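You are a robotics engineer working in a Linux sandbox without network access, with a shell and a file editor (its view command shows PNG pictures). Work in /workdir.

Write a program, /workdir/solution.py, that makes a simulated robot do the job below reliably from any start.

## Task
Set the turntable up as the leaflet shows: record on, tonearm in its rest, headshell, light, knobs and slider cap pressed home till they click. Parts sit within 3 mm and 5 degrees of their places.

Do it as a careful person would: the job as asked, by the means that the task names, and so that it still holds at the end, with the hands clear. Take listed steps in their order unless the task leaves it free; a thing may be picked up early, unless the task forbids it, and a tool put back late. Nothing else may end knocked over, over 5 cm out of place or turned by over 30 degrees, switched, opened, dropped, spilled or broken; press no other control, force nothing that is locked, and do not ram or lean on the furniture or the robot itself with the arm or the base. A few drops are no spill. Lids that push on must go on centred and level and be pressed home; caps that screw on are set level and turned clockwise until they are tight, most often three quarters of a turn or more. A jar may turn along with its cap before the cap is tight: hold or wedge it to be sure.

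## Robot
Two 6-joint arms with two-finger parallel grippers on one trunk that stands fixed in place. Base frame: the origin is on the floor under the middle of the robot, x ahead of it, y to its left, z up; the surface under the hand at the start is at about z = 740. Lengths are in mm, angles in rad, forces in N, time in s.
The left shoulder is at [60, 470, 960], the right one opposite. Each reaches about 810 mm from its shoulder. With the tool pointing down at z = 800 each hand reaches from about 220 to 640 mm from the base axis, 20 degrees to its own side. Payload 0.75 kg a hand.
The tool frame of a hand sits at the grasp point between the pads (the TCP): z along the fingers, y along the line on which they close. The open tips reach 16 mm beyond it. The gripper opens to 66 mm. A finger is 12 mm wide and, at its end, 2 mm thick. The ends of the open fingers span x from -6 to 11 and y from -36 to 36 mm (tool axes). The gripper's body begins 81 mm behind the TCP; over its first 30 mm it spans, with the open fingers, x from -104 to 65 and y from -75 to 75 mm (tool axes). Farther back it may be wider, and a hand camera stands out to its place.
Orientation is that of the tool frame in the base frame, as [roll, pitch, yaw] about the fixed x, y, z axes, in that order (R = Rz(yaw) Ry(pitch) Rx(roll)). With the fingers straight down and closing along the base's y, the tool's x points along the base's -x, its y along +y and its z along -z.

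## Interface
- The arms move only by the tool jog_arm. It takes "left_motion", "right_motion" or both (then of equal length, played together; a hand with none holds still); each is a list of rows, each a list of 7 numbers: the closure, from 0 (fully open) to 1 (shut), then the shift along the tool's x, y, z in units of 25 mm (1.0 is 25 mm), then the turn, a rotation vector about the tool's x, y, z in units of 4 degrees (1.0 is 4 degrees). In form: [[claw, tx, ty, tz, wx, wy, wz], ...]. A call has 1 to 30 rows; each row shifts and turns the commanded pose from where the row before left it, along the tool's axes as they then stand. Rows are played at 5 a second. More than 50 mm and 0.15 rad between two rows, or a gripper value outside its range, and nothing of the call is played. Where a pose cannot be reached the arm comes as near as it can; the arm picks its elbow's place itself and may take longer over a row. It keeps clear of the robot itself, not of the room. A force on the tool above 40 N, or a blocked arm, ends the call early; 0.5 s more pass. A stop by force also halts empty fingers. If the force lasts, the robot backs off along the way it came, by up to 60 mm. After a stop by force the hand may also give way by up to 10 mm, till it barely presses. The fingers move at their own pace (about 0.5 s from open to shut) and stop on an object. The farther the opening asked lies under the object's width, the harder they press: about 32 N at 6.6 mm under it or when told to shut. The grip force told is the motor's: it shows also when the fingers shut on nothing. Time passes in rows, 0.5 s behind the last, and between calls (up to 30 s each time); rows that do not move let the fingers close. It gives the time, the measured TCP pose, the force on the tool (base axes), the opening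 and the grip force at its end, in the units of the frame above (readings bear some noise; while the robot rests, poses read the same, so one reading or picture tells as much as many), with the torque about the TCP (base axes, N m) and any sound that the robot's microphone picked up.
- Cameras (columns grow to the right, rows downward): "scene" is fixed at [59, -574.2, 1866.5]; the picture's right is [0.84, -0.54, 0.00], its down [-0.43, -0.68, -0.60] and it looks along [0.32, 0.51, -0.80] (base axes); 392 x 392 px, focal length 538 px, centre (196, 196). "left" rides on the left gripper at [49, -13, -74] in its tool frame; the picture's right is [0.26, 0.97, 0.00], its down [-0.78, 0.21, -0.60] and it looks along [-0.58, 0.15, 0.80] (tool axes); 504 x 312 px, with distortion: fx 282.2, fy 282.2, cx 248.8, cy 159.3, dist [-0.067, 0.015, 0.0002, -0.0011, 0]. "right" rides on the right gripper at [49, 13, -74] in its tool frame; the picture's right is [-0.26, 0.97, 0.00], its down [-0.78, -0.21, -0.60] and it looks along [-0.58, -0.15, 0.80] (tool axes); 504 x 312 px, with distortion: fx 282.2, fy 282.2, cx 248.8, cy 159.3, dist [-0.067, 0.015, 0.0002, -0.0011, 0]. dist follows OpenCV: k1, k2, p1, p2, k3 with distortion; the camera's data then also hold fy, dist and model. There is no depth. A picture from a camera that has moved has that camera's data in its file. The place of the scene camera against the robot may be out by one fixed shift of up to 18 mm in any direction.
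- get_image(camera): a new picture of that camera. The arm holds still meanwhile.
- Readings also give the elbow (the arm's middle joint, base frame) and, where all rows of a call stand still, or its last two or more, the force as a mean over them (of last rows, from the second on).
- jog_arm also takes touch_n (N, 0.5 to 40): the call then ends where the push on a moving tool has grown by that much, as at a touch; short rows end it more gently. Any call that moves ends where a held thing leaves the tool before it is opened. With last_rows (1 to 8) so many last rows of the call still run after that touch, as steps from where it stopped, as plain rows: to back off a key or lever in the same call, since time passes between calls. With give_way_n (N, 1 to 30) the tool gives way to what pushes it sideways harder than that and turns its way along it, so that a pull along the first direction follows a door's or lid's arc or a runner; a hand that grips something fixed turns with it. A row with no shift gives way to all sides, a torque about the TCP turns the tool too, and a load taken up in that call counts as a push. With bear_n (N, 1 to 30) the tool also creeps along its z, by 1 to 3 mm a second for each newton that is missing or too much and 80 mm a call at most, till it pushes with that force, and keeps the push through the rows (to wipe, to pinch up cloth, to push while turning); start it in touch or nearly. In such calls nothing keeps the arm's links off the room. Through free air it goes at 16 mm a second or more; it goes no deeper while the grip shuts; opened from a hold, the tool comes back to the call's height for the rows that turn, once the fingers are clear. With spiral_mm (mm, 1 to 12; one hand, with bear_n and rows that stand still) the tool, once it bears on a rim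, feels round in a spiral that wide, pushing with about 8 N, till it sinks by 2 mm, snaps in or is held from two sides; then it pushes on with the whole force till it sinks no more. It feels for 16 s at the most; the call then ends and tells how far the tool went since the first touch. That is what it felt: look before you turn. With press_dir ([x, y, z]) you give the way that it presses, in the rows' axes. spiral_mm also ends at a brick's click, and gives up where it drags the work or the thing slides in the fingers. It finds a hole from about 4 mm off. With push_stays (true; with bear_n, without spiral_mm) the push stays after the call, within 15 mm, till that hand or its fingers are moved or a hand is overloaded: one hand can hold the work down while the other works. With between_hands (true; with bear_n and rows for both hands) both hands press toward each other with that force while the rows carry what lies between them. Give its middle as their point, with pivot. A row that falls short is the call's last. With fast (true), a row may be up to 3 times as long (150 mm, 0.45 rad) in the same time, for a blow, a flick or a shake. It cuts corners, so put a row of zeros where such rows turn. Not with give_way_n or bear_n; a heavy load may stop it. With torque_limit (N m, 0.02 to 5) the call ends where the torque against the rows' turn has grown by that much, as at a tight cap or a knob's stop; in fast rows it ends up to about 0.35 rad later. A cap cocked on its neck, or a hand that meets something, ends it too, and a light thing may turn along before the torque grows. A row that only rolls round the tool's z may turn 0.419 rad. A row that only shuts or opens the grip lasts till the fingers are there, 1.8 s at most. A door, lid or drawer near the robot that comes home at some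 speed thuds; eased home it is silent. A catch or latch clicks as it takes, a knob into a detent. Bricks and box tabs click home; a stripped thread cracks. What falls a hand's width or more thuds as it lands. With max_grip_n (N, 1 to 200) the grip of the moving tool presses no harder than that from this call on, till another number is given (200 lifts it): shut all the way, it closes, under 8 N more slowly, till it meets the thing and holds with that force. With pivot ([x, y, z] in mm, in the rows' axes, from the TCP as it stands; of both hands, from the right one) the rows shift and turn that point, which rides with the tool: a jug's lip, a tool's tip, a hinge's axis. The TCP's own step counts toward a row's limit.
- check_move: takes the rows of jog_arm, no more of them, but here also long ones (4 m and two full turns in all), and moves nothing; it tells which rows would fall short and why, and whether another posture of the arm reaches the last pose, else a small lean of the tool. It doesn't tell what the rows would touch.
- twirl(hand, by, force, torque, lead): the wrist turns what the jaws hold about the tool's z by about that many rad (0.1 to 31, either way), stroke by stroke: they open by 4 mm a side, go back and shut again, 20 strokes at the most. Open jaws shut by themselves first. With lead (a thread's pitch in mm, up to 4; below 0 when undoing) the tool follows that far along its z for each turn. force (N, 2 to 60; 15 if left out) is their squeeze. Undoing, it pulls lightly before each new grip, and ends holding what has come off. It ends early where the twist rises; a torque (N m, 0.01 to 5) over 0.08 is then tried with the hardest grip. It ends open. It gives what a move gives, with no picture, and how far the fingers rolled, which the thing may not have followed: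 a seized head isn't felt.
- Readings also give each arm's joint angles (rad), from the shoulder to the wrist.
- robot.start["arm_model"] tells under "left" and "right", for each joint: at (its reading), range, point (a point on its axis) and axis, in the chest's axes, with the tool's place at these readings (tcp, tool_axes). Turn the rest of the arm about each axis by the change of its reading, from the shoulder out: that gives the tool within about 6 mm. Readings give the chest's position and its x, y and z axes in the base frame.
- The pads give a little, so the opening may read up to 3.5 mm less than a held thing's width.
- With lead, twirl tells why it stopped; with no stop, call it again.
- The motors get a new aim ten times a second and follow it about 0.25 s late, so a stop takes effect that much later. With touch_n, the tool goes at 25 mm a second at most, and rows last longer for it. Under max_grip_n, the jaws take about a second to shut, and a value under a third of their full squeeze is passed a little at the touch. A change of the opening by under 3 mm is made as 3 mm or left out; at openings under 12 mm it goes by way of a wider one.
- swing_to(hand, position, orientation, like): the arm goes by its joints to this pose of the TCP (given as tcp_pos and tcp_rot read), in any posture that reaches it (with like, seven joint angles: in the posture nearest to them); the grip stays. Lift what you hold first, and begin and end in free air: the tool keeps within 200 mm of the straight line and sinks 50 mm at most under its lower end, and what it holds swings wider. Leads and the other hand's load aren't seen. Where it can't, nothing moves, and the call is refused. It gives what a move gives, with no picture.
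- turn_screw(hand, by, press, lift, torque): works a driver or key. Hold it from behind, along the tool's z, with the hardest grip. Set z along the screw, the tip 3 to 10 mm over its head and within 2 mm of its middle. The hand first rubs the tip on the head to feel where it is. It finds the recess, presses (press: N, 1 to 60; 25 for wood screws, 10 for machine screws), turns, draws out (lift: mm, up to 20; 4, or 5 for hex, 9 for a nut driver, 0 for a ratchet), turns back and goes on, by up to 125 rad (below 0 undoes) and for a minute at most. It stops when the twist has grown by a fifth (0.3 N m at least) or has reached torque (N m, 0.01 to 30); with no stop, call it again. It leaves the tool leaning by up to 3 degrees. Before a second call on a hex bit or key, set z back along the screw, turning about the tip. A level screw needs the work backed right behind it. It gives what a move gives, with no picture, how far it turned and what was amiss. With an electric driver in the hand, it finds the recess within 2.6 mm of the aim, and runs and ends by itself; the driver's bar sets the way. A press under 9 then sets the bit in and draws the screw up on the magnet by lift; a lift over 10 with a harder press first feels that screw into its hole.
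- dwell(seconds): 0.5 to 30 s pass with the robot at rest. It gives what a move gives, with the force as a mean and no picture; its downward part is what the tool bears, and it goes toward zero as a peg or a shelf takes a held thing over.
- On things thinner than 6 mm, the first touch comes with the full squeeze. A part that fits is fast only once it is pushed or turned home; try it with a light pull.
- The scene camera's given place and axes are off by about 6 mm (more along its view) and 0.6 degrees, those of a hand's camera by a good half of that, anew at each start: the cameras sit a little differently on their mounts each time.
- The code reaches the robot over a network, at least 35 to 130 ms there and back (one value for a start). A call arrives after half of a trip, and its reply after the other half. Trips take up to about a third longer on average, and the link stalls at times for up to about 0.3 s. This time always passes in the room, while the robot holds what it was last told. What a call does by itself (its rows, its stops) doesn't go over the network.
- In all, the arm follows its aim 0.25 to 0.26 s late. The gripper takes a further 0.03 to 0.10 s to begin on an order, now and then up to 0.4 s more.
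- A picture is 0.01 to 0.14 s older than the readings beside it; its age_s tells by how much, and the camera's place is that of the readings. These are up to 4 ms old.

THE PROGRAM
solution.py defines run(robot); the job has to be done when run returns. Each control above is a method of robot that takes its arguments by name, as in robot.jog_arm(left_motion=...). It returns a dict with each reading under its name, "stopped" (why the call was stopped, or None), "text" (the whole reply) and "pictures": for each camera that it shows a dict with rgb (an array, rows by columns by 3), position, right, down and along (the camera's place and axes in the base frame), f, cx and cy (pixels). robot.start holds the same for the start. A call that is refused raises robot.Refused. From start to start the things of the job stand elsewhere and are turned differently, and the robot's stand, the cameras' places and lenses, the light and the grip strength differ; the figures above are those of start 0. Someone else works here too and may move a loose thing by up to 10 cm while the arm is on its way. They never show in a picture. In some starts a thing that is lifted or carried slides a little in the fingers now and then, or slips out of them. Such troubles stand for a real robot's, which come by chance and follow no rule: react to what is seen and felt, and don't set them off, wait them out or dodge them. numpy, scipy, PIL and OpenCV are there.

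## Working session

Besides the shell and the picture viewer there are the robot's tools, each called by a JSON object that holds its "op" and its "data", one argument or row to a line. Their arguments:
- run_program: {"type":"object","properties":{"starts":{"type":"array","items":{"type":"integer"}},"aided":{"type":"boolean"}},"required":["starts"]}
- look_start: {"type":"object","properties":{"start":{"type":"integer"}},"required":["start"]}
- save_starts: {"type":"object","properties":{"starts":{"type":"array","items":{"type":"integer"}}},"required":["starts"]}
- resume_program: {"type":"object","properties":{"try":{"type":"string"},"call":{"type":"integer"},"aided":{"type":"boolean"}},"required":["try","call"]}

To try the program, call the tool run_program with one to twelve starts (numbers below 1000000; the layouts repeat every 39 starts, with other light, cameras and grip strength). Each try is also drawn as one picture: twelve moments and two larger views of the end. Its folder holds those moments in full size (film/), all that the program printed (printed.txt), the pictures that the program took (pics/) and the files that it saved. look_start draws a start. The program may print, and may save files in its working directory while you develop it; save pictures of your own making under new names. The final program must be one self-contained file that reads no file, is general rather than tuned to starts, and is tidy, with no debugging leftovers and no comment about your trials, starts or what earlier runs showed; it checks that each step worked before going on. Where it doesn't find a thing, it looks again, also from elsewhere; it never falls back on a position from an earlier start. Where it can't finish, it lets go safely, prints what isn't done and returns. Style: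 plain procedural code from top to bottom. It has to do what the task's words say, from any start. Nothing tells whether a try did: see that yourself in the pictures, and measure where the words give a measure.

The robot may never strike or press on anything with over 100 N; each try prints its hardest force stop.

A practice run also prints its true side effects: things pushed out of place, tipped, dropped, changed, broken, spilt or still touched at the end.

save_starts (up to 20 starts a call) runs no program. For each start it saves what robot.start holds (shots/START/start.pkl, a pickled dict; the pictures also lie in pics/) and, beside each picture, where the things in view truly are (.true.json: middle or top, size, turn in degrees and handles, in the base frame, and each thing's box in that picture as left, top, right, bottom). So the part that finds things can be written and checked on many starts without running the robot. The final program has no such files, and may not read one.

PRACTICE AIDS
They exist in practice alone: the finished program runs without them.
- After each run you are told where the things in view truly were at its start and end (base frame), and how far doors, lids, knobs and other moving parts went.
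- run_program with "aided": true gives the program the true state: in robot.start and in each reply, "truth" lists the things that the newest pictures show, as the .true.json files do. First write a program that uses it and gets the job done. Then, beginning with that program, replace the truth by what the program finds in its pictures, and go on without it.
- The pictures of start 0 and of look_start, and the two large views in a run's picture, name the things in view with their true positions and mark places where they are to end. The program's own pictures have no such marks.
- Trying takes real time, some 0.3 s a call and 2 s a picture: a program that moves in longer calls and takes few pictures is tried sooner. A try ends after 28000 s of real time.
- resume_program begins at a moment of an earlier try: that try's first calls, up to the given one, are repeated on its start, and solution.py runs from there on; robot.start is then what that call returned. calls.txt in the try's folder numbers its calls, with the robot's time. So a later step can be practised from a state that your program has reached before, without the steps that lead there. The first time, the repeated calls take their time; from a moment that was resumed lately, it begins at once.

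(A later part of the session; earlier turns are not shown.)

```bash
cd /workdir && cp final_064.py solution.py && ls && wc -l src/* && grep -E "SNAP|PLAN|SETBACK|MOVED|towed|stopped|stuck|result" runs/068_start376/log.txt | head -60
```

```text
aided.py
an1.py
an10.py
an11.py
an12.py
an13.py
an14.py
an15.py
an16.py
an17.py
an2.py
an20.py
an21.py
an22.py
an3.py
an4.py
an5.py
an6.py
an7.py
an8.py
an9.py
arm0.py
ba.py
basem.py
berth.py
bm.py
bm0.txt
bm1.txt
build.py
cal8.pkl
cal9.pkl
cal9_13.pkl
cal9_19.pkl
cal9_23.pkl
cl.py
cr.py
cwb.py
cwb2.py
cwb3.py
d2.py
d3.py
d4.py
dbg.py
dev.py
drop.py
e1.py
e2.py
e3.py
e4.py
e5.py
e50.txt
e51.txt
e53.txt
e6.py
e64.txt
e7.py
ed.py
explib.py
f1.py
f2.py
f3.py
fakemove.py
fc.py
fin.sh
final_050.py
final_053.py
final_054.py
final_059.py
final_064.py
fing.py
fm.py
fw.py
g1.py
g2.py
g3.py
g4.py
g8.pkl
g8_3.pkl
g8_4.pkl
g8_5.pkl
g8_6.pkl
head.py
kin.py
lastpics.py
lg.sh
m0.py
m1.py
m2.py
m3.py
m4.py
m5.py
m6.py
meas.py
mem.py
mk.sh
new.py
o1.txt
o2.txt
old.py
p0.py
p0s.py
p1.py
p2.py
p3.py
p4.py
pics
poses8.pkl
preset.py
q1.py
q2.py
q3.py
q4.py
q5.py
q6.py
q7.py
rec.py
resume.txt
runs
s1.py
s10.py
s11.py
s9.py
sheet.py
shots
shove.py
show.py
shv.py
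shv.txt
sm.sh
solution.py
somepics.py
src
src_bak39
src_bak41
src_bak42
src_bak44
src_bak45
src_bak49
src_bak54
src_bak59
src_bak62
src_bak64
start0
summ.py
sv.py
sv2.py
t1.py
t2.py
t3.py
t347.py
t4.py
tmp_a.py
tmp_b.py
truthmap.py
tw.py
v
xl.py
   106 src/00_head.py
    79 src/10_geom.py
   126 src/20_shapes.py
    75 src/25_base.py
   123 src/27_parts.py
   169 src/30_fit.py
   129 src/40_kin.py
   171 src/50_move.py
   190 src/55_travel.py
   148 src/60_sight.py
   158 src/65_find.py
    90 src/67_survey.py
   260 src/70_plan.py
   449 src/80_handle.py
   220 src/90_job.py
  2493 total
SNAP 86 hub
  86  134 PLAN hub 0.8 L22/22(cam above)
 117  194 result off [-0.2 0.3 -3.6] tilt 0.1
SNAP 117 platter
 117  194 PLAN platter 2.2 L15/15(cam above)
 136  226 SETBACK why Missing('base')
 146  240 PLAN platter 0.9 L15/15(cam above)
 166  270 stuck goal 9.3 left 15.0 miss [-1.2 1.4 0.0 0.4 0.5 -0.2]
 174  288 result off [-0.0 -0.4 0.3] tilt 0.1
SNAP 174 slipmat
 174  288 PLAN slipmat inf 
 174  288 PLAN slipmat inf 
 174  288 PLAN slipmat inf 
 174  288 PLAN slipmat inf 
 174  288 PLAN slipmat inf 
 174  288 PLAN slipmat inf 
 174  288 PLAN slipmat inf 
 174  288 PLAN slipmat inf 
 174  288 PLAN slipmat inf 
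 174  288 PLAN slipmat 3.2 L0/84(cam above)
 174  288 PLAN slipmat 3.1 L0/84(cam above)
 174  288 PLAN slipmat inf 
 174  288 PLAN slipmat inf 
 174  288 PLAN slipmat inf 
 198  352 towed thing base wanted [40.2 0.1 0.0] way [24.1 -1.5 0.0] turn -8.5
 198  352 PLAN slipmat 3.2 L0/84(cam above)
 223  391 stuck goal 3.8 left 8.2 miss [-0.7 1.1 0.0 0.6 0.5 -0.1]
 228  404 result off [-0.1 0.0 -1.4] tilt 0.3
SNAP 228 adapter
 228  404 PLAN adapter 2.8 L15/15(cam above)
 259  456 result off [0.3 0.4 -0.6] tilt 0.7
SNAP 259 record
 259  456 PLAN record 3.3 L1/84(cam above)
     call 269 jog_arm stopped in row 7 (left hand): the held thing left the tool; the commanded pose is now the measured one 
 269  471 SETBACK why Setback('the hand was stopped')
 274  477 PLAN record 3.4 L1/84(cam above)
 283  494 PLAN record 2.9 L84/84(cam below)
 299  528 stuck goal 0.8 left 4.2 miss [-0.8 1.4 0.0 0.4 0.3 -0.0]
 304  541 result off [-3.4 -1.5 13.1] tilt 9.4
 304  541 SETBACK why Setback('the record is off its place')
 304  541 PLAN record inf 
 304  541 PLAN record inf 
 304  541 PLAN record inf 
 304  541 PLAN record inf 
 304  541 PLAN record inf 
 304  541 PLAN record inf 
 304  541 PLAN record inf 
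 304  541 PLAN record inf 
 304  541 PLAN record inf 
 304  541 PLAN record inf 
 304  541 PLAN record inf 
 304  541 PLAN record inf 
 304  541 PLAN record inf 
 304  541 PLAN record inf 
 304  541 PLAN record inf 
 304  541 PLAN record inf 
 304  541 SETBACK why Setback('there is no way to bring the record to its place')
 446  768 PLAN record 3.3 L2/84(cam below)
 456  787 SETBACK why Setback("the fingers didn't shut on the record as they should")
 458  792 PLAN record 3.5 L19/84(cam below)
```

```bash
cd /workdir && grep -E "SNAP|PLAN|SETBACK|MOVED|towed|stopped|stuck|result" runs/068_start221/log.txt | head -100; cat runs/068_start221/printed.txt | tail; cat runs/068_start376/printed.txt | tail
```

```text
SNAP 80 hub
  80  117 PLAN hub 2.6 R22/22(cam below)+L30/30(cam below)
     MOVED 82 turntable base [ 6. 58.  0.] turn 1 tilt 0
 101  158 PLAN hub 1.5 L30/30(cam below)
 117  181 SETBACK why Missing('base')
 124  192 PLAN hub 0.7 L30/30(cam below)
 146  223 result off [0.1 0.6 -1.1] tilt 2.9
SNAP 146 platter
 146  223 PLAN platter 2.5 L23/22(cam above)
 178  271 result off [-0.1 0.6 0.1] tilt 0.1
SNAP 178 slipmat
 178  271 PLAN slipmat 4.2 L21/84(cam above)
 186  285 SETBACK why Setback('the fingers met something on the way to the slipmat')
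 188  289 PLAN slipmat 4.2 L21/84(cam above)
 199  305 PLAN slipmat 3.2 L84/84(cam below)
 223  352 stuck goal 5.1 left 9.4 miss [-1.6 0.4 0.0 0.5 0.4 -0.1]
 228  365 result off [-0.6 0.6 -1.0] tilt 0.3
SNAP 228 adapter
 228  365 PLAN adapter 3.1 L22/22(cam below)
 261  413 result off [0.2 0.4 0.1] tilt 0.7
SNAP 261 record
 261  413 PLAN record 30.8 L*24/84(cam below)
 261  413 PLAN record 4.0 L30/84(cam below)
 261  413 PLAN record 4.1 L30/84(cam below)
 261  413 PLAN record 4.4 L30/84(cam below)
 261  413 PLAN record 4.9 L40/84(cam below)
 261  413 PLAN record 29.2 L*8/84(cam below)
 287  454 towed thing rack wanted [-27.1 7.0 -0.0] way [-26.7 5.7 0.3] turn 19.7
 287  454 PLAN record 4.0 L30/84(cam below)
 322  518 result off [0.0 -1.4 0.6] tilt 0.0
SNAP 322 tonearm
 322  518 PLAN tonearm 10.0 R60/60(cam below)
 336  540 PLAN tonearm 9.7 R58/58(cam below)+L52/52(cam below)
 350  578 PLAN tonearm 7.2 L52/52(cam below)
 384  636 stuck goal 9.2 left 13.2 miss [-0.5 0.4 0.0 0.0 0.2 -0.0]
 392  653 result off [-0.0 -0.5 0.2] tilt 0.1
SNAP 392 counterweight
 392  653 PLAN counterweight inf 
 392  653 PLAN counterweight inf 
 392  653 PLAN counterweight inf 
 392  653 PLAN counterweight inf 
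 392  653 PLAN counterweight inf 
 392  653 PLAN counterweight inf 
 392  653 SETBACK why Setback('there is no way to bring the counterweight to its place')
 395  668 PLAN counterweight inf 
 395  668 PLAN counterweight inf 
 395  668 PLAN counterweight inf 
 395  668 PLAN counterweight inf 
 395  668 PLAN counterweight inf 
 395  668 PLAN counterweight inf 
 395  668 SETBACK why Setback('there is no way to bring the counterweight to its place')
 402  686 PLAN counterweight inf 
 402  686 PLAN counterweight inf 
 402  686 PLAN counterweight inf 
 402  686 PLAN counterweight inf 
 402  686 PLAN counterweight inf 
 402  686 PLAN counterweight inf 
 402  686 PLAN counterweight inf 
 402  686 SETBACK why Setback('there is no way to bring the counterweight to its place')
 405  700 PLAN counterweight inf 
 405  700 PLAN counterweight inf 
 405  700 PLAN counterweight inf 
 405  700 PLAN counterweight inf 
 405  700 PLAN counterweight 3.7 R30/48(cam above)
 405  700 PLAN counterweight 3.5 R37/47(cam above)
 405  700 PLAN counterweight inf 
 462  784 towed thing base wanted [-45.4 -58.6 0.0] way [-32.1 -52.8 0.0] turn -8.5
 462  784 PLAN counterweight 3.6 R30/48(cam above)
 488  817 stuck goal 24.5 left 27.3 miss [0.1 1.2 -1.7 -0.5 0.3 0.4]
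 503  842 result off [0.8 1.1 -0.2] tilt 1.8
SNAP 503 headshell
 503  842 PLAN headshell 1.7 R15/15(cam below)
 527  875 stuck goal 4.8 left 9.7 miss [0.0 -0.4 1.0 0.2 -0.4 -0.1]
 558  927 result off [0.6 -0.5 -0.2] tilt 1.4
SNAP 558 red knob
 558  927 PLAN red knob 2.2 R30/30(cam below)
 603  989 result off [0.0 -0.0 0.3] tilt 0.4
SNAP 603 yellow knob
 603  989 PLAN yellow knob 1.6 R22/22(cam below)
 644 1046 result off [-0.0 0.0 0.2] tilt 1.2
SNAP 644 blue knob
 644 1046 PLAN blue knob 1.0 R8/7(cam above)
 674 1088 result off [-0.1 -0.1 -0.1] tilt 0.2
SNAP 674 cap
 681 1099 PLAN cap 4.0 R23/67(cam below)
     call 693 swing_to heard: thud stopped (right hand): the held thing left the tool; the commanded pose is now the measured one thud
 693 1115 SETBACK why Setback('a swing went astray')
 876 1337 SETBACK why Setback("the cap isn't to be seen")
1057 1558 SETBACK why Setback("the cap isn't to be seen")
1238 1778 SETBACK why Setback("the cap isn't to be seen")
1419 1998 SETBACK why Setback("the cap isn't to be seen")
1600 2221 SETBACK why Setback("the cap isn't to be seen")
1781 2446 SETBACK why Setback("the cap isn't to be seen")
1962 2674 SETBACK why Setback("the cap isn't to be seen")
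2143 2901 SETBACK why Setback("the cap isn't to be seen")
```

```bash
cd /workdir && awk '$1>=259 && $1<=310 || /call (26|27|28|29|30)[0-9] /' runs/068_start376/log.txt | cut -c1-260 | head -120
```

```text
 259  456 base v56 support 0.86 count 85 surprise 0.2
 259  456 adapter v56 support 0.98 count 221 surprise 0.5
 259  456 result off [0.3 0.4 -0.6] tilt 0.7
 259  456 PLAN record 3.3 L1/84(cam above)
 264  462 record v57 support 0.91 count 117 surprise 0.5
 267  468 settled miss [-0.3 0.3 0.3 -0.1 0.1 0.4]
 268  469 shut width 1.0 wanted 2 miss [-0.6 0.1 -0.8 -0.2 0.2 0.2]
     call 269 jog_arm stopped in row 7 (left hand): the held thing left the tool; the commanded pose is now the measured one 
 269  471 SETBACK why Setback('the hand was stopped')
 274  477 base v58 support 1.00 count 192 surprise 0.4
 274  477 PLAN record 3.4 L1/84(cam above)
 278  486 record v59 support 0.87 count 76 surprise 1.0
 280  490 settled miss [-0.5 -1.0 -0.2 -0.2 -0.0 -0.4]
 281  491 shut width 0.8 wanted 2 miss [-0.4 -0.9 0.2 -0.2 -0.1 -0.3]
 283  494 record v60 support 0.91 count 96 surprise 2.4
 283  494 hold change [0.0 -1.2 2.6 -0.3 -1.8 -0.1]
 283  494 PLAN record 2.9 L84/84(cam below)
 284  498 swing refused q [0.5 0.1 1.9 -0.0 0.2 -0.1] to [0.9 0.6 2.2 0.0 -1.1 -1.5] why it found no way there; nothing moved
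 290  516 record v61 support 0.94 count 95 surprise 1.7
 290  516 hold change [0.1 0.6 -0.6 -1.0 1.8 -0.8]
 294  521 base v62 support 0.95 count 210 surprise 0.6
 294  521 adapter v62 support 0.00 count 0 surprise 0.0
 294  521 host change [0.0 0.0 0.0 0.0 0.0 60.2]
 294  521 record v62 support 0.90 count 456 surprise 1.4
 294  521 disc change [-1.9 0.3 -1.4 1.6 -0.0 0.6] off [2.5 1.4 31.5]
 296  525 close miss [0.2 0.2 -0.6 0.1 -0.0 -0.0]
 297  525 base v63 support 0.93 count 220 surprise 0.7
 297  525 adapter v63 support 0.00 count 0 surprise 0.0
 297  525 host change [0.0 0.0 0.0 0.0 0.0 60.2]
 297  525 record v63 support 0.90 count 457 surprise 0.3
 297  525 disc change [-0.1 0.1 -0.2 0.0 -0.0 0.0] off [-0.2 0.4 23.0]
 299  528 stuck goal 0.8 left 4.2 miss [-0.8 1.4 0.0 0.4 0.3 -0.0]
 300  535 in left -0.6 miss [1.3 -0.4 0.6 -0.6 -0.4 0.0]
 304  541 base v64 support 0.95 count 258 surprise 0.5
 304  541 record v64 support 0.94 count 465 surprise 8.0
 304  541 result off [-3.4 -1.5 13.1] tilt 9.4
 304  541 SETBACK why Setback('the record is off its place')
 304  541 PLAN record inf 
 304  541 PLAN record inf 
 304  541 PLAN record inf 
 304  541 PLAN record inf 
 304  541 PLAN record inf 
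 304  541 PLAN record inf 
 304  541 PLAN record inf 
 304  541 PLAN record inf 
 304  541 PLAN record inf 
 304  541 PLAN record inf 
 304  541 PLAN record inf 
 304  541 PLAN record inf 
 304  541 PLAN record inf 
 304  541 PLAN record inf 
 304  541 PLAN record inf 
 304  541 PLAN record inf 
 304  541 SETBACK why Setback('there is no way to bring the record to its place')
 307  552 base v65 support 0.81 count 134 surprise 1.4
 310  557 base v66 support 0.87 count 410 surprise 1.1
```

```bash
cd /workdir && cat src/80_handle.py
```

```text
# ---------------------------------------------------------------- picking up and putting down

def check_hold(hand):
    """Makes sure that the part is still between the fingers. Gives a picture, and whether that shows how it sits."""
    if ARMS[hand].width < EMPTY_WIDTH:
        raise Setback(f"the {ARMS[hand].held} has left the fingers")
    view = take_picture(hand)
    return view, sight_held(view, hand)


def reach_for(leg):
    """Takes an open hand to just short of the start of a leg, and gives its picture from there."""
    park(OTHER[leg.hand])
    if leg.start.opening < ARMS[leg.hand].width:
        set_opening(leg.hand, leg.start.opening)
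    go_to(leg.hand, leg.start.tool @ shift(0, 0, -STANDOFF), leg.start.back)
    set_opening(leg.hand, leg.start.opening)
    return take_picture(leg.hand)


def is_cornered(leg):
    """Whether fingers that met a part askew have it by its corners, instead of having turned it."""
    return leg.start.askew and ARMS[leg.hand].width + PAD_GIVE > leg.width + 2


def take_hold(name, leg):
    """Shuts the fingers on a thing at its noted place. Gives how it then sits in the hand."""
    hand, arm, stance = leg.hand, ARMS[leg.hand], leg.start
    T = PLACES[name] @ inv(stance.pose) @ stance.tool
    if norm(T[:3, 3] - stance.tool[:3, 3]) > 12 or angle_between(T, stance.tool) > 15:
        raise Setback(f"the {name} has been moved")
    arm.retreat = T @ shift(0, 0, -STANDOFF)
    glide(hand, T @ shift(0, 0, -16), pace=8)
    settle(hand, T @ shift(0, 0, -16), TIP, 1.8, T[:3, 2])
    glide(hand, T, pace=5)
    if gap_between(tool_pose(hand), T, TIP)[:3] @ T[:3, 2] > 5:
        raise Setback(f"the fingers met something on the way to the {name}")
    settle(hand, T, TIP, 1.3)
    trace("settled", miss=gap_between(tool_pose(hand), T, TIP))
    set_opening(hand, 0)
    trace("shut", width=arm.width, wanted=leg.width, miss=gap_between(tool_pose(hand), T, TIP))
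    if arm.width < EMPTY_WIDTH or not -4.5 < arm.width + PAD_GIVE - leg.width < (12 if stance.askew else 4.5):
        set_opening(hand, stance.opening)
        raise Setback(f"the fingers didn't shut on the {name} as they should")
    return inv(tool_pose(hand)) @ (PLACES[name] if is_cornered(leg) else T @ stance.hold)


def pick_up(name, leg):
    hand, arm, view = leg.hand, ARMS[leg.hand], reach_for(leg)
    PLACES[name] = leg.start.pose
    sight_lying(view, name)
    arm.hold = take_hold(name, leg)
    arm.held, arm.grip, arm.retreat = name, arm.width, moved(tool_pose(hand), leg.start.leave)
    forget(name)
    JOB.handled.add(name)
    arm.mishaps = 2 if is_cornered(leg) else 0
    withdraw(hand)
    check_hold(hand)


def ease_off(hand):
    """Takes away the push that a hand has built up."""
    arm = ARMS[hand]
    play(hand, np.linspace(arm.aim, aim_for(hand, arm.q, 0), 5)[1:])


def note_release(hand):
    """Notes that what a hand holds now lies where the hand has it."""
    arm = ARMS[hand]
    JOB.ends_known.add(arm.held)
    PLACES[arm.held], JOB.evidence[arm.held], arm.held = tool_pose(hand) @ arm.hold, 0, None


def back_away(hand, opening):
    """Opens the fingers and draws them back."""
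    set_opening(hand, opening)
    ARMS[hand].retreat = tool_pose(hand) @ shift(0, 0, -STANDOFF)
    withdraw(hand)


def let_go(hand, opening):
    ease_off(hand)
    note_release(hand)
    back_away(hand, opening)


def lower_onto_table(hand, T, opening):
    ARMS[hand].retreat = tool_pose(hand)
    glide(hand, moved(T, 4 * UP), pace=6)
    glide(hand, moved(T, -1.5 * UP), pace=3, free=False)
    trace("down", miss=gap_between(tool_pose(hand), T, TIP))
    let_go(hand, opening)


def set_down(name, leg):
    """Stands a part on the table, to take it anew."""
    hand, stance = leg.hand, leg.end
    go_to(hand, moved(stance.tool, stance.leave), stance.away)
    check_hold(hand)
    lower_onto_table(hand, stance.pose @ inv(ARMS[hand].hold), stance.opening)
    sight_lying(take_picture(hand), name)


def put_aside(hand):
    """Puts what a hand holds down on a free spot, whichever way up."""
    arm = ARMS[hand]
    with suppress(Setback):
        park(OTHER[hand])
    points = np.vstack([apply(arm.hold, SHAPES[arm.held]["points"]), finger_shape(arm.width + 12)["points"]])
    radius = SHAPES[arm.held]["radius"]
    spots = free_spots(arm.held, np.vstack([circle_points(0.4 * radius, 0), circle_points(radius, 0)]))
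    middle = apply(arm.hold, SHAPES[arm.held]["middle"])
    poses = np.array([pose(R, spot - R @ middle * [1, 1, 0] + (32 - (points @ R[2]).min()) * UP)
                      for spot in spots for R in downward_turns(hand, spot)]).reshape(-1, 4, 4)
    T = go_to_best(hand, poses, 5 * poses[:, 2, 2] + 5 * np.abs(poses[:, 2, 1]), 15)
    if T is None:
        raise Setback(f"there is no room to put the {arm.held} down")
    lower_onto_table(hand, moved(T, -29 * UP), arm.width + 12)


def drag(hand, end):
    """Takes the tool and the thing that it has hold of to the end pose, pulling harder for as long as it lags."""
    arm, start, scale = ARMS[hand], tool_pose(hand), np.repeat([1, 80], 3)
    whole, force, done = gap_between(start, end) * scale, 0, 0
    step = 6 / norm(whole)
    for _ in range(30):
        q = exact_joints(hand, between(start, end, min(done + step, 1)), arm.q)
        pull = force * (unit(whole[:3]) + 0.3 * UP) @ jacobian(hand, q, TIP)[:3]
        aim = aim_for(hand, q, np.tanh((q - arm.q) / 0.002)) + COMPLIANCE * pull
        if joint_room(hand, q) < 0 or play(hand, np.linspace(arm.aim, aim, 3)[1:], rest=2):
            break
        before, done = done, gap_between(start, tool_pose(hand)) * scale @ whole / (whole @ whole)
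        force += 2.5 * (done - before < step / 3)
        trace("tow", done=100 * done, n=force, miss=gap_between(tool_pose(hand), between(start, end, done)), force=arm.force)
        if done > 1 - step / 2 or force > 30:
            break


def tow(thing, goal, leg):
    """Takes hold of the base or the rack and slides it to the goal."""
    hand, view = leg.hand, reach_for(leg)
    if thing == "base":
        sight_base(view)
    else:
        with suppress(Missing):
            sight_lying(view, thing)
    before, hold = PLACES[thing], take_hold(thing, leg)
    drag(hand, goal @ inv(leg.start.pose) @ tool_pose(hand))
    ease_off(hand)
    T = tool_pose(hand) @ hold
    note_slid(thing, pose(rz(heading(T[:3, 0])), [*T[:2, 3], TABLE]))
    back_away(hand, leg.start.opening)
    if thing == "base":
        JOB.weight_in_doubt = "counterweight" in JOB.seated
        add_stand(PLACES["base"])
        calibrate()
        look_for_base(PLACES["base"][:3, 3])
    way = (PLACES[thing] - before)[:3, 3]
    trace("towed", thing=thing, wanted=(goal - before)[:3, 3], way=way, turn=wrap(heading(PLACES[thing][:3, 0]) - heading(before[:3, 0])))
    if norm(way) < 5 and angle_between(PLACES[thing], before) < 5:
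        raise Setback(f"the {thing} didn't slide")
    JOB.towed[thing] = JOB.towed.get(thing, 0) + way


# ---------------------------------------------------------------- seating the parts

def seat_frame(view, name, base):
    """The base as seen in a picture, shifted by as much as the part that takes the named one sits off its place."""
    host = PARTS[name].host
    if host not in JOB.seated:
        return base
    nominal, T = PARTS[host].seat, base @ JOB.seated[host]
    doubt, tilt = (0.7, 0.004) if PARTS[host].round else (0.4, 0.025)
    found = measure(view, host, T, T @ shift(0, 0, 8), [doubt, doubt, 0.4, tilt, tilt, 0.012], tries=600)
    actual = inv(base) @ found.T if found.good else JOB.seated[host]
    trace("host", change=step_of(inv(nominal) @ actual))
    return base @ (shift(actual[:3, 3] - nominal[:3, 3]) if PARTS[host].round else actual @ inv(nominal))


def come_close(hand, entry, way, nose, hover):
    """Comes up to the entry in steps that all go the same way, so that no joint has to turn back at the end."""
    ARMS[hand].retreat = moved(entry, -way * max(hover + 4, (entry - tool_pose(hand))[:3, 3] @ way))
    for left in (0.5 * hover, 0):
        glide(hand, moved(entry, -way * left), pace=4)
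    settle(hand, entry, nose, 0.7, way, tries=10)
    trace("close", miss=gap_between(tool_pose(hand), entry, nose))


def wiggle(hand, T, nose, way, radius):
    """Bears lightly on a rim at T while the nose twists and rubs across the hole, each time in a new direction."""
    q, steps = exact_joints(hand, T, ARMS[hand].q), np.arange(29)
    J = jacobian(hand, q, nose)
    spots = radius * np.sin(steps * np.pi / 4)[:, None] * np.c_[np.cos(0.14 * steps), np.sin(0.14 * steps)]
    moves = np.c_[spots @ np.linalg.svd(way[None])[2][1:], np.outer(0.012 * radius * np.sin(steps * np.pi / 7), way)]
    path = q + moves @ np.linalg.pinv(J).T
    aims = aim_for(hand, path[1:], np.tanh(np.diff(path, axis=0) / 0.0007))
    play(hand, aims + COMPLIANCE * (4 * way @ J[:3]), rest=2)


def push_in(hand, T, nose, way, slack):
    """Slides a part onto its seat at T, a few mm at a time, till no more than the slack is left."""
    def left():
        return gap_between(tool_pose(hand), T, nose)[:3] @ way

    radii = [1.6, 2.2, 3, 4, 5][:2 if JOB.part == "light" and not ARMS[hand].mishaps else 5]
    while left() > slack and JOB.part not in JOB.clicked:
        goal = max(left() - 6, 0)
        glide(hand, moved(T, -way * goal), pace=3, free=False)
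        if left() > max(goal + 2.5, slack):
            trace("stuck", goal=goal, left=left(), miss=gap_between(tool_pose(hand), moved(T, -way * left()), nose))
            if not radii:
                raise Setback("the part doesn't go in")
            if left() < 5:
                slack = 5
            wiggle(hand, moved(T, -way * left()), nose, way, radii.pop(0))
    trace("in", left=left(), miss=gap_between(tool_pose(hand), T, nose))


def press(hand, T, point, way, most, lean=np.zeros(3)):
    """Pushes harder step by step, keeping the point in line with T, till something clicks or gives way."""
    arm = ARMS[hand]
    for _ in range(round(most / 2.5)):
        J, gap = jacobian(hand, arm.q, point), gap_between(tool_pose(hand), T, point)
        left = gap[:3] @ way
        if JOB.part in JOB.clicked or left < -4:
            break
        gap[:3] -= left * way
        step = COMPLIANCE * (2.5 * (way + lean) @ J[:3]) + 0.6 * np.linalg.pinv(J) @ gap
        if play(hand, arm.aim + np.outer([0.5, 1], step), rest=3):
            break
    trace("press", n=2.5 * _ + 2.5, left=gap_between(tool_pose(hand), T, point)[:3] @ way, miss=gap_between(tool_pose(hand), T, point), force=arm.force)


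def bear_down(hand, tops, prices, force):
    """Presses with the shut fingertips on the best of some points of the base's frame.

    Gives how far above that point they end, or None if no point is in reach.
    """
    set_opening(hand, 0)
    base, turns = PLACES["base"], downward_turns(hand, apply(PLACES["base"], tops[0]))
    poses = np.array([pose(R, top + 12 * UP - R @ TIP) for top in apply(base, tops) for R in turns])
    costs = np.repeat(prices, len(turns)) + 8 * poses[:, 2, 2] + 4 * np.abs(poses[:, 2, 1])
    over = go_to_best(hand, poses, costs, 6)
    if over is None:
        return None
    T = moved(sight_base(take_picture(hand)) @ inv(base) @ over, -12 * UP)
    come_close(hand, moved(T, 4 * UP), -UP, TIP, 8)
    glide(hand, moved(T, -UP), pace=3, free=False)
    press(hand, T, TIP, -UP, force)
    return gap_between(T, tool_pose(hand), TIP)[2]


def lift_off(hand):
    if ARMS[hand].retreat is not None:
        ease_off(hand)
        withdraw(hand)


def press_from_above(name):
    """Presses a part on its seat with the shut fingertips, till it clicks or bears the full push at its home height."""
    top = apply(JOB.seated[name], (0, 0, SHAPES[name]["points"][:, 2].max()))
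    for hand in nearer_first(PLACES[name][:3, 3]):
        park(OTHER[hand])
        height = bear_down(hand, [top], [0], 32.5)
        if height is not None:
            lift_off(hand)
            if abs(height + off_seat(name, JOB.seated[name], np.eye(4))[2]) < 3:
                JOB.clicked.add(name)
            return
    raise Setback(f"no hand reaches the top of the {name}")


def trim_weight(hand, T, way):
    """Slides the counterweight along its stub till the camera sees it at its place."""
    for _ in range(8):
        view = check_hold(hand)[0]
        base = seat_frame(view, "counterweight", sight_base(view))
        left = ((base @ PARTS["counterweight"].seat)[:3, 3] - (tool_pose(hand) @ ARMS[hand].hold)[:3, 3]) @ way
        trace("trim", left=left)
        if abs(left) < 0.9:
            break
        goal = moved(T, way * ((tool_pose(hand)[:3, 3] - T[:3, 3]) @ way + left))
        settle(hand, goal, apply(ARMS[hand].hold, (0, 0, 0)), 0.7, tries=5, free=False)


def plug_headshell(hand, T, nose, way):
    """Presses the headshell home while the other hand keeps the base from sliding."""
    other = OTHER[hand]
    bear_down(other, BRACE_SPOTS, np.abs(BRACE_SPOTS[:, 0] - PIVOT[0]) / 60, 17.5)
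    press(hand, T, nose, way, 27.5, lean=-0.25 * UP)
    ease_off(hand)
    lift_off(other)
    if "headshell" not in JOB.clicked:
        raise Setback("the headshell didn't click")


def sight_seated(view, name):
    """Checks a part that has been let go on its seat, and notes it as a piece of the turntable."""
    base, part = sight_base(view), PARTS[name]
    found = measure(view, name, PLACES[name], shift(PLACES[name][:3, 3]), [2, 2, 2, 0.04, 0.04, 0.04])
    off, turn = off_seat(name, found.T, base), heading((inv(base @ part.seat) @ found.T)[:3, 0])
    line = unit((found.T - view["T"])[:3, 3]) @ base[:3, :3]
    trace("result", off=off, tilt=np.degrees(np.arccos(min(1, abs((base @ part.seat)[:3, 2] @ found.T[:3, 2])))))
    if found.count > 25 and found.support < 0.45:
        raise Missing(name)
    if norm(off - 0.6 * (off @ line) * line) > (12 if part.clicks else 4.5) or name == "tonearm" and abs(turn) > 5:
        PLACES[name] = found.T
        raise Setback(f"the {name} is off its place")
    slides = name == "counterweight" or part.clicks and name not in JOB.clicked
    JOB.evidence.pop(name)
    JOB.seated[name] = moved(part.seat, slides * (off @ part.way) * part.way) @ pose(rz(turn))
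    note_base(PLACES["base"])


def weight_error():
    """How far along its stub the counterweight sits from its place."""
    return off_seat("counterweight", JOB.seated["counterweight"], np.eye(4))[1]


def nudge_weight():
    """Slides the counterweight along its stub till a close look shows it in place. Tells whether it is in reach."""
    name, part = "counterweight", PARTS["counterweight"]
    stop = make_stop(name, part.holds, seat_poses(name), np.zeros(3))
    leg = next(iter(best_route(name, [stop, stop], part.widths, part.costs)[1]), None)
    if not leg:
        return False
    hand, seat = leg.hand, inv(PLACES["base"]) @ leg.start.pose
    view = reach_for(leg)
    for tries_left in (3, 2, 1, 0):
        base = sight_base(view)
        found = measure(view, name, base @ part.seat, shift((base @ part.seat)[:3, 3]), [2.5, 2.5, 2, 0.03, 0.03, 0.03])
        if found.count > 25 and found.support < 0.45:
            raise Missing(name)
        error = off_seat(name, found.T, base)[1] if found.good else 0
        trace("nudge", error=error)
        JOB.seated[name] = shift(0, error, 0) @ part.seat
        if abs(error) < 1.4 or not tries_left:
            return True
        PLACES[name] = base @ shift(0, error, 0) @ seat
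        take_hold(name, leg)
        with suppress(Setback):
            settle(hand, moved(tool_pose(hand), -error * base[:3, 1]), TIP, 0.5, free=False)
        ease_off(hand)
        back_away(hand, leg.start.opening)
        view = take_picture(hand)


def confirm_base(views):
    """The base's pose from the first picture that plainly shows it. If none does, it has to be looked for anew."""
    for view in views:
        base = sight_base(view)
        if view["shows_base"]:
            return base
    if not JOB.false_alarms:
        trace("base unconfirmed")
        raise Missing("base")
    return PLACES["base"]


def views_of_base(hand):
    """A picture by the given hand, and then pictures of the base's two halves by an empty one."""
    yield take_picture(hand)
    ARMS[hand].retreat = tool_pose(hand)
    yield from views_of(apply(PLACES["base"], [(110, 0, 0), (-110, 0, 0)])[:, :2], 320)


def watch_from_aside(hand, name):
    """Brings the other camera up to look across a hand's sight line, if that is needed. Tells whether it is there."""
    arm, tool = ARMS[hand], tool_pose(hand)
    target, across = apply(tool @ arm.hold, PARTS[name].nose), tool[:3, 1]
    squint = tool[:3, :3] @ ry(SIGHT_SLANT)[:, 2] @ PLACES["base"][:3, :3] @ PARTS[name].way
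    across = across * np.sign(across @ (target - SHOULDERS[OTHER[hand]]))
    arm.retreat = tool
    return (abs(squint) < 0.55 or arm.mishaps > 0) and watch(OTHER[hand], target, 230, across - UP)


def sight_at_seat(hand, name, aside):
    """Measures how a part sits in the hand, and gives the frame of its seat."""
    side_view = take_picture(OTHER[hand]) if aside else None
    side_base = sight_base(side_view) if aside else None
    view, seen = check_hold(hand)
    base = sight_base(view)
    if not (aside and sight_from_aside(side_view, hand, side_base @ inv(base) @ tool_pose(hand)) or seen):
        raise Setback(f"the {name} isn't in the fingers as it should be")
    return seat_frame(view, name, base)


def seat_part(name, leg):
    hand, arm, stance, part = leg.hand, ARMS[leg.hand], leg.end, PARTS[name]
    seat, hover = inv(PLACES["base"]) @ stance.pose, inv(PLACES["base"]) @ moved(stance.tool, stance.leave)
    go_to(hand, PLACES["base"] @ hover @ shift(0, 0, -25), stance.away)
    glide(hand, confirm_base(views_of_base(hand)) @ hover, pace=8)
    aside = watch_from_aside(hand, name)
    base = sight_at_seat(hand, name, aside)
    T, way, nose = base @ seat @ inv(arm.hold), base[:3, :3] @ part.way, apply(arm.hold, part.nose)
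    come_close(hand, moved(T, -way * (part.engaged + 1.5)), way, nose, min(part.hover, 12) - 1.5)
    push_in(hand, T, nose, way, min(part.engaged - 3.5, 7.5) if part.clicks else 2.5)
    if name == "counterweight":
        trim_weight(hand, T, way)
    elif name == "headshell" and name not in JOB.clicked:
        plug_headshell(hand, T, nose, way)
    else:
        press(hand, T, nose, way, 27.5 if part.clicks else 5)
    ease_off(hand)
    if part.clicks and name not in JOB.clicked:
        base = sight_at_seat(hand, name, aside)
        if norm(np.cross(gap_between(tool_pose(hand) @ arm.hold, base @ seat, part.nose)[:3], way)) > 3:
            raise Setback(f"the {name} went in beside its place")
    note_release(hand)
    back_away(hand, stance.opening)
    sight_seated(take_picture(hand), name)
    if name == "counterweight" and abs(weight_error()) > 1.6:
        nudge_weight()


def lay_disc(name, leg):
    """Lowers a disc over the spindle, guided by the other hand's camera."""
    hand, arm, stance, part = leg.hand, ARMS[leg.hand], leg.end, PARTS[name]
    watcher, middle = OTHER[hand], apply(inv(PLACES["base"]) @ stance.pose, (0, 0, 1))

    def look(sizes):
        view = take_picture(watcher)
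        base = seat_frame(view, name, confirm_base([view]))
        found = measure(view, name, tool_pose(hand) @ arm.hold, tool_pose(hand) @ shift(0, 0, 85), sizes)
        if not found.good:
            found = measure(view, name, tool_pose(hand) @ arm.hold, tool_pose(hand), [5, 1, 5, 0.06, 0.25, 0.06], 8000)
        trace("disc", change=step_of(inv(tool_pose(hand)) @ found.T @ inv(arm.hold)), off=(inv(base @ part.seat) @ found.T)[:3, 3])
        if not found.good:
            raise Setback(f"the {name} isn't in the fingers as it should be")
        arm.hold = inv(tool_pose(hand)) @ found.T
        hole = apply(arm.hold, (0, 0, 1))
        return moved(stance.tool, apply(base, middle) - apply(stance.tool, hole)), hole

    go_to(hand, moved(stance.tool, stance.leave + 25 * UP), stance.away)
    glide(hand, moved(stance.tool, stance.leave), pace=8)
    check_hold(hand)
    arm.retreat = tool_pose(hand)
    if not watch(watcher, apply(PLACES["base"], (-30, 5, DECK + 40)), 270):
        raise Setback("the spindle can't be watched")
    T, hole = look([4, 2, 4, 0.04, 0.01, 0.04])
    come_close(hand, moved(T, UP * (part.engaged + 1.5)), -UP, hole, 10)
    T, hole = look([1, 1, 1, 0.01, 0.01, 0.01])
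    settle(hand, moved(T, UP * (part.engaged + 1.5)), hole, 0.6, UP, tries=10)
    push_in(hand, T, hole, -UP, 3.5)
    let_go(hand, 14)
    PLACES[name] = PLACES["base"] @ part.seat
    sight_seated(take_picture(watcher), name)
```

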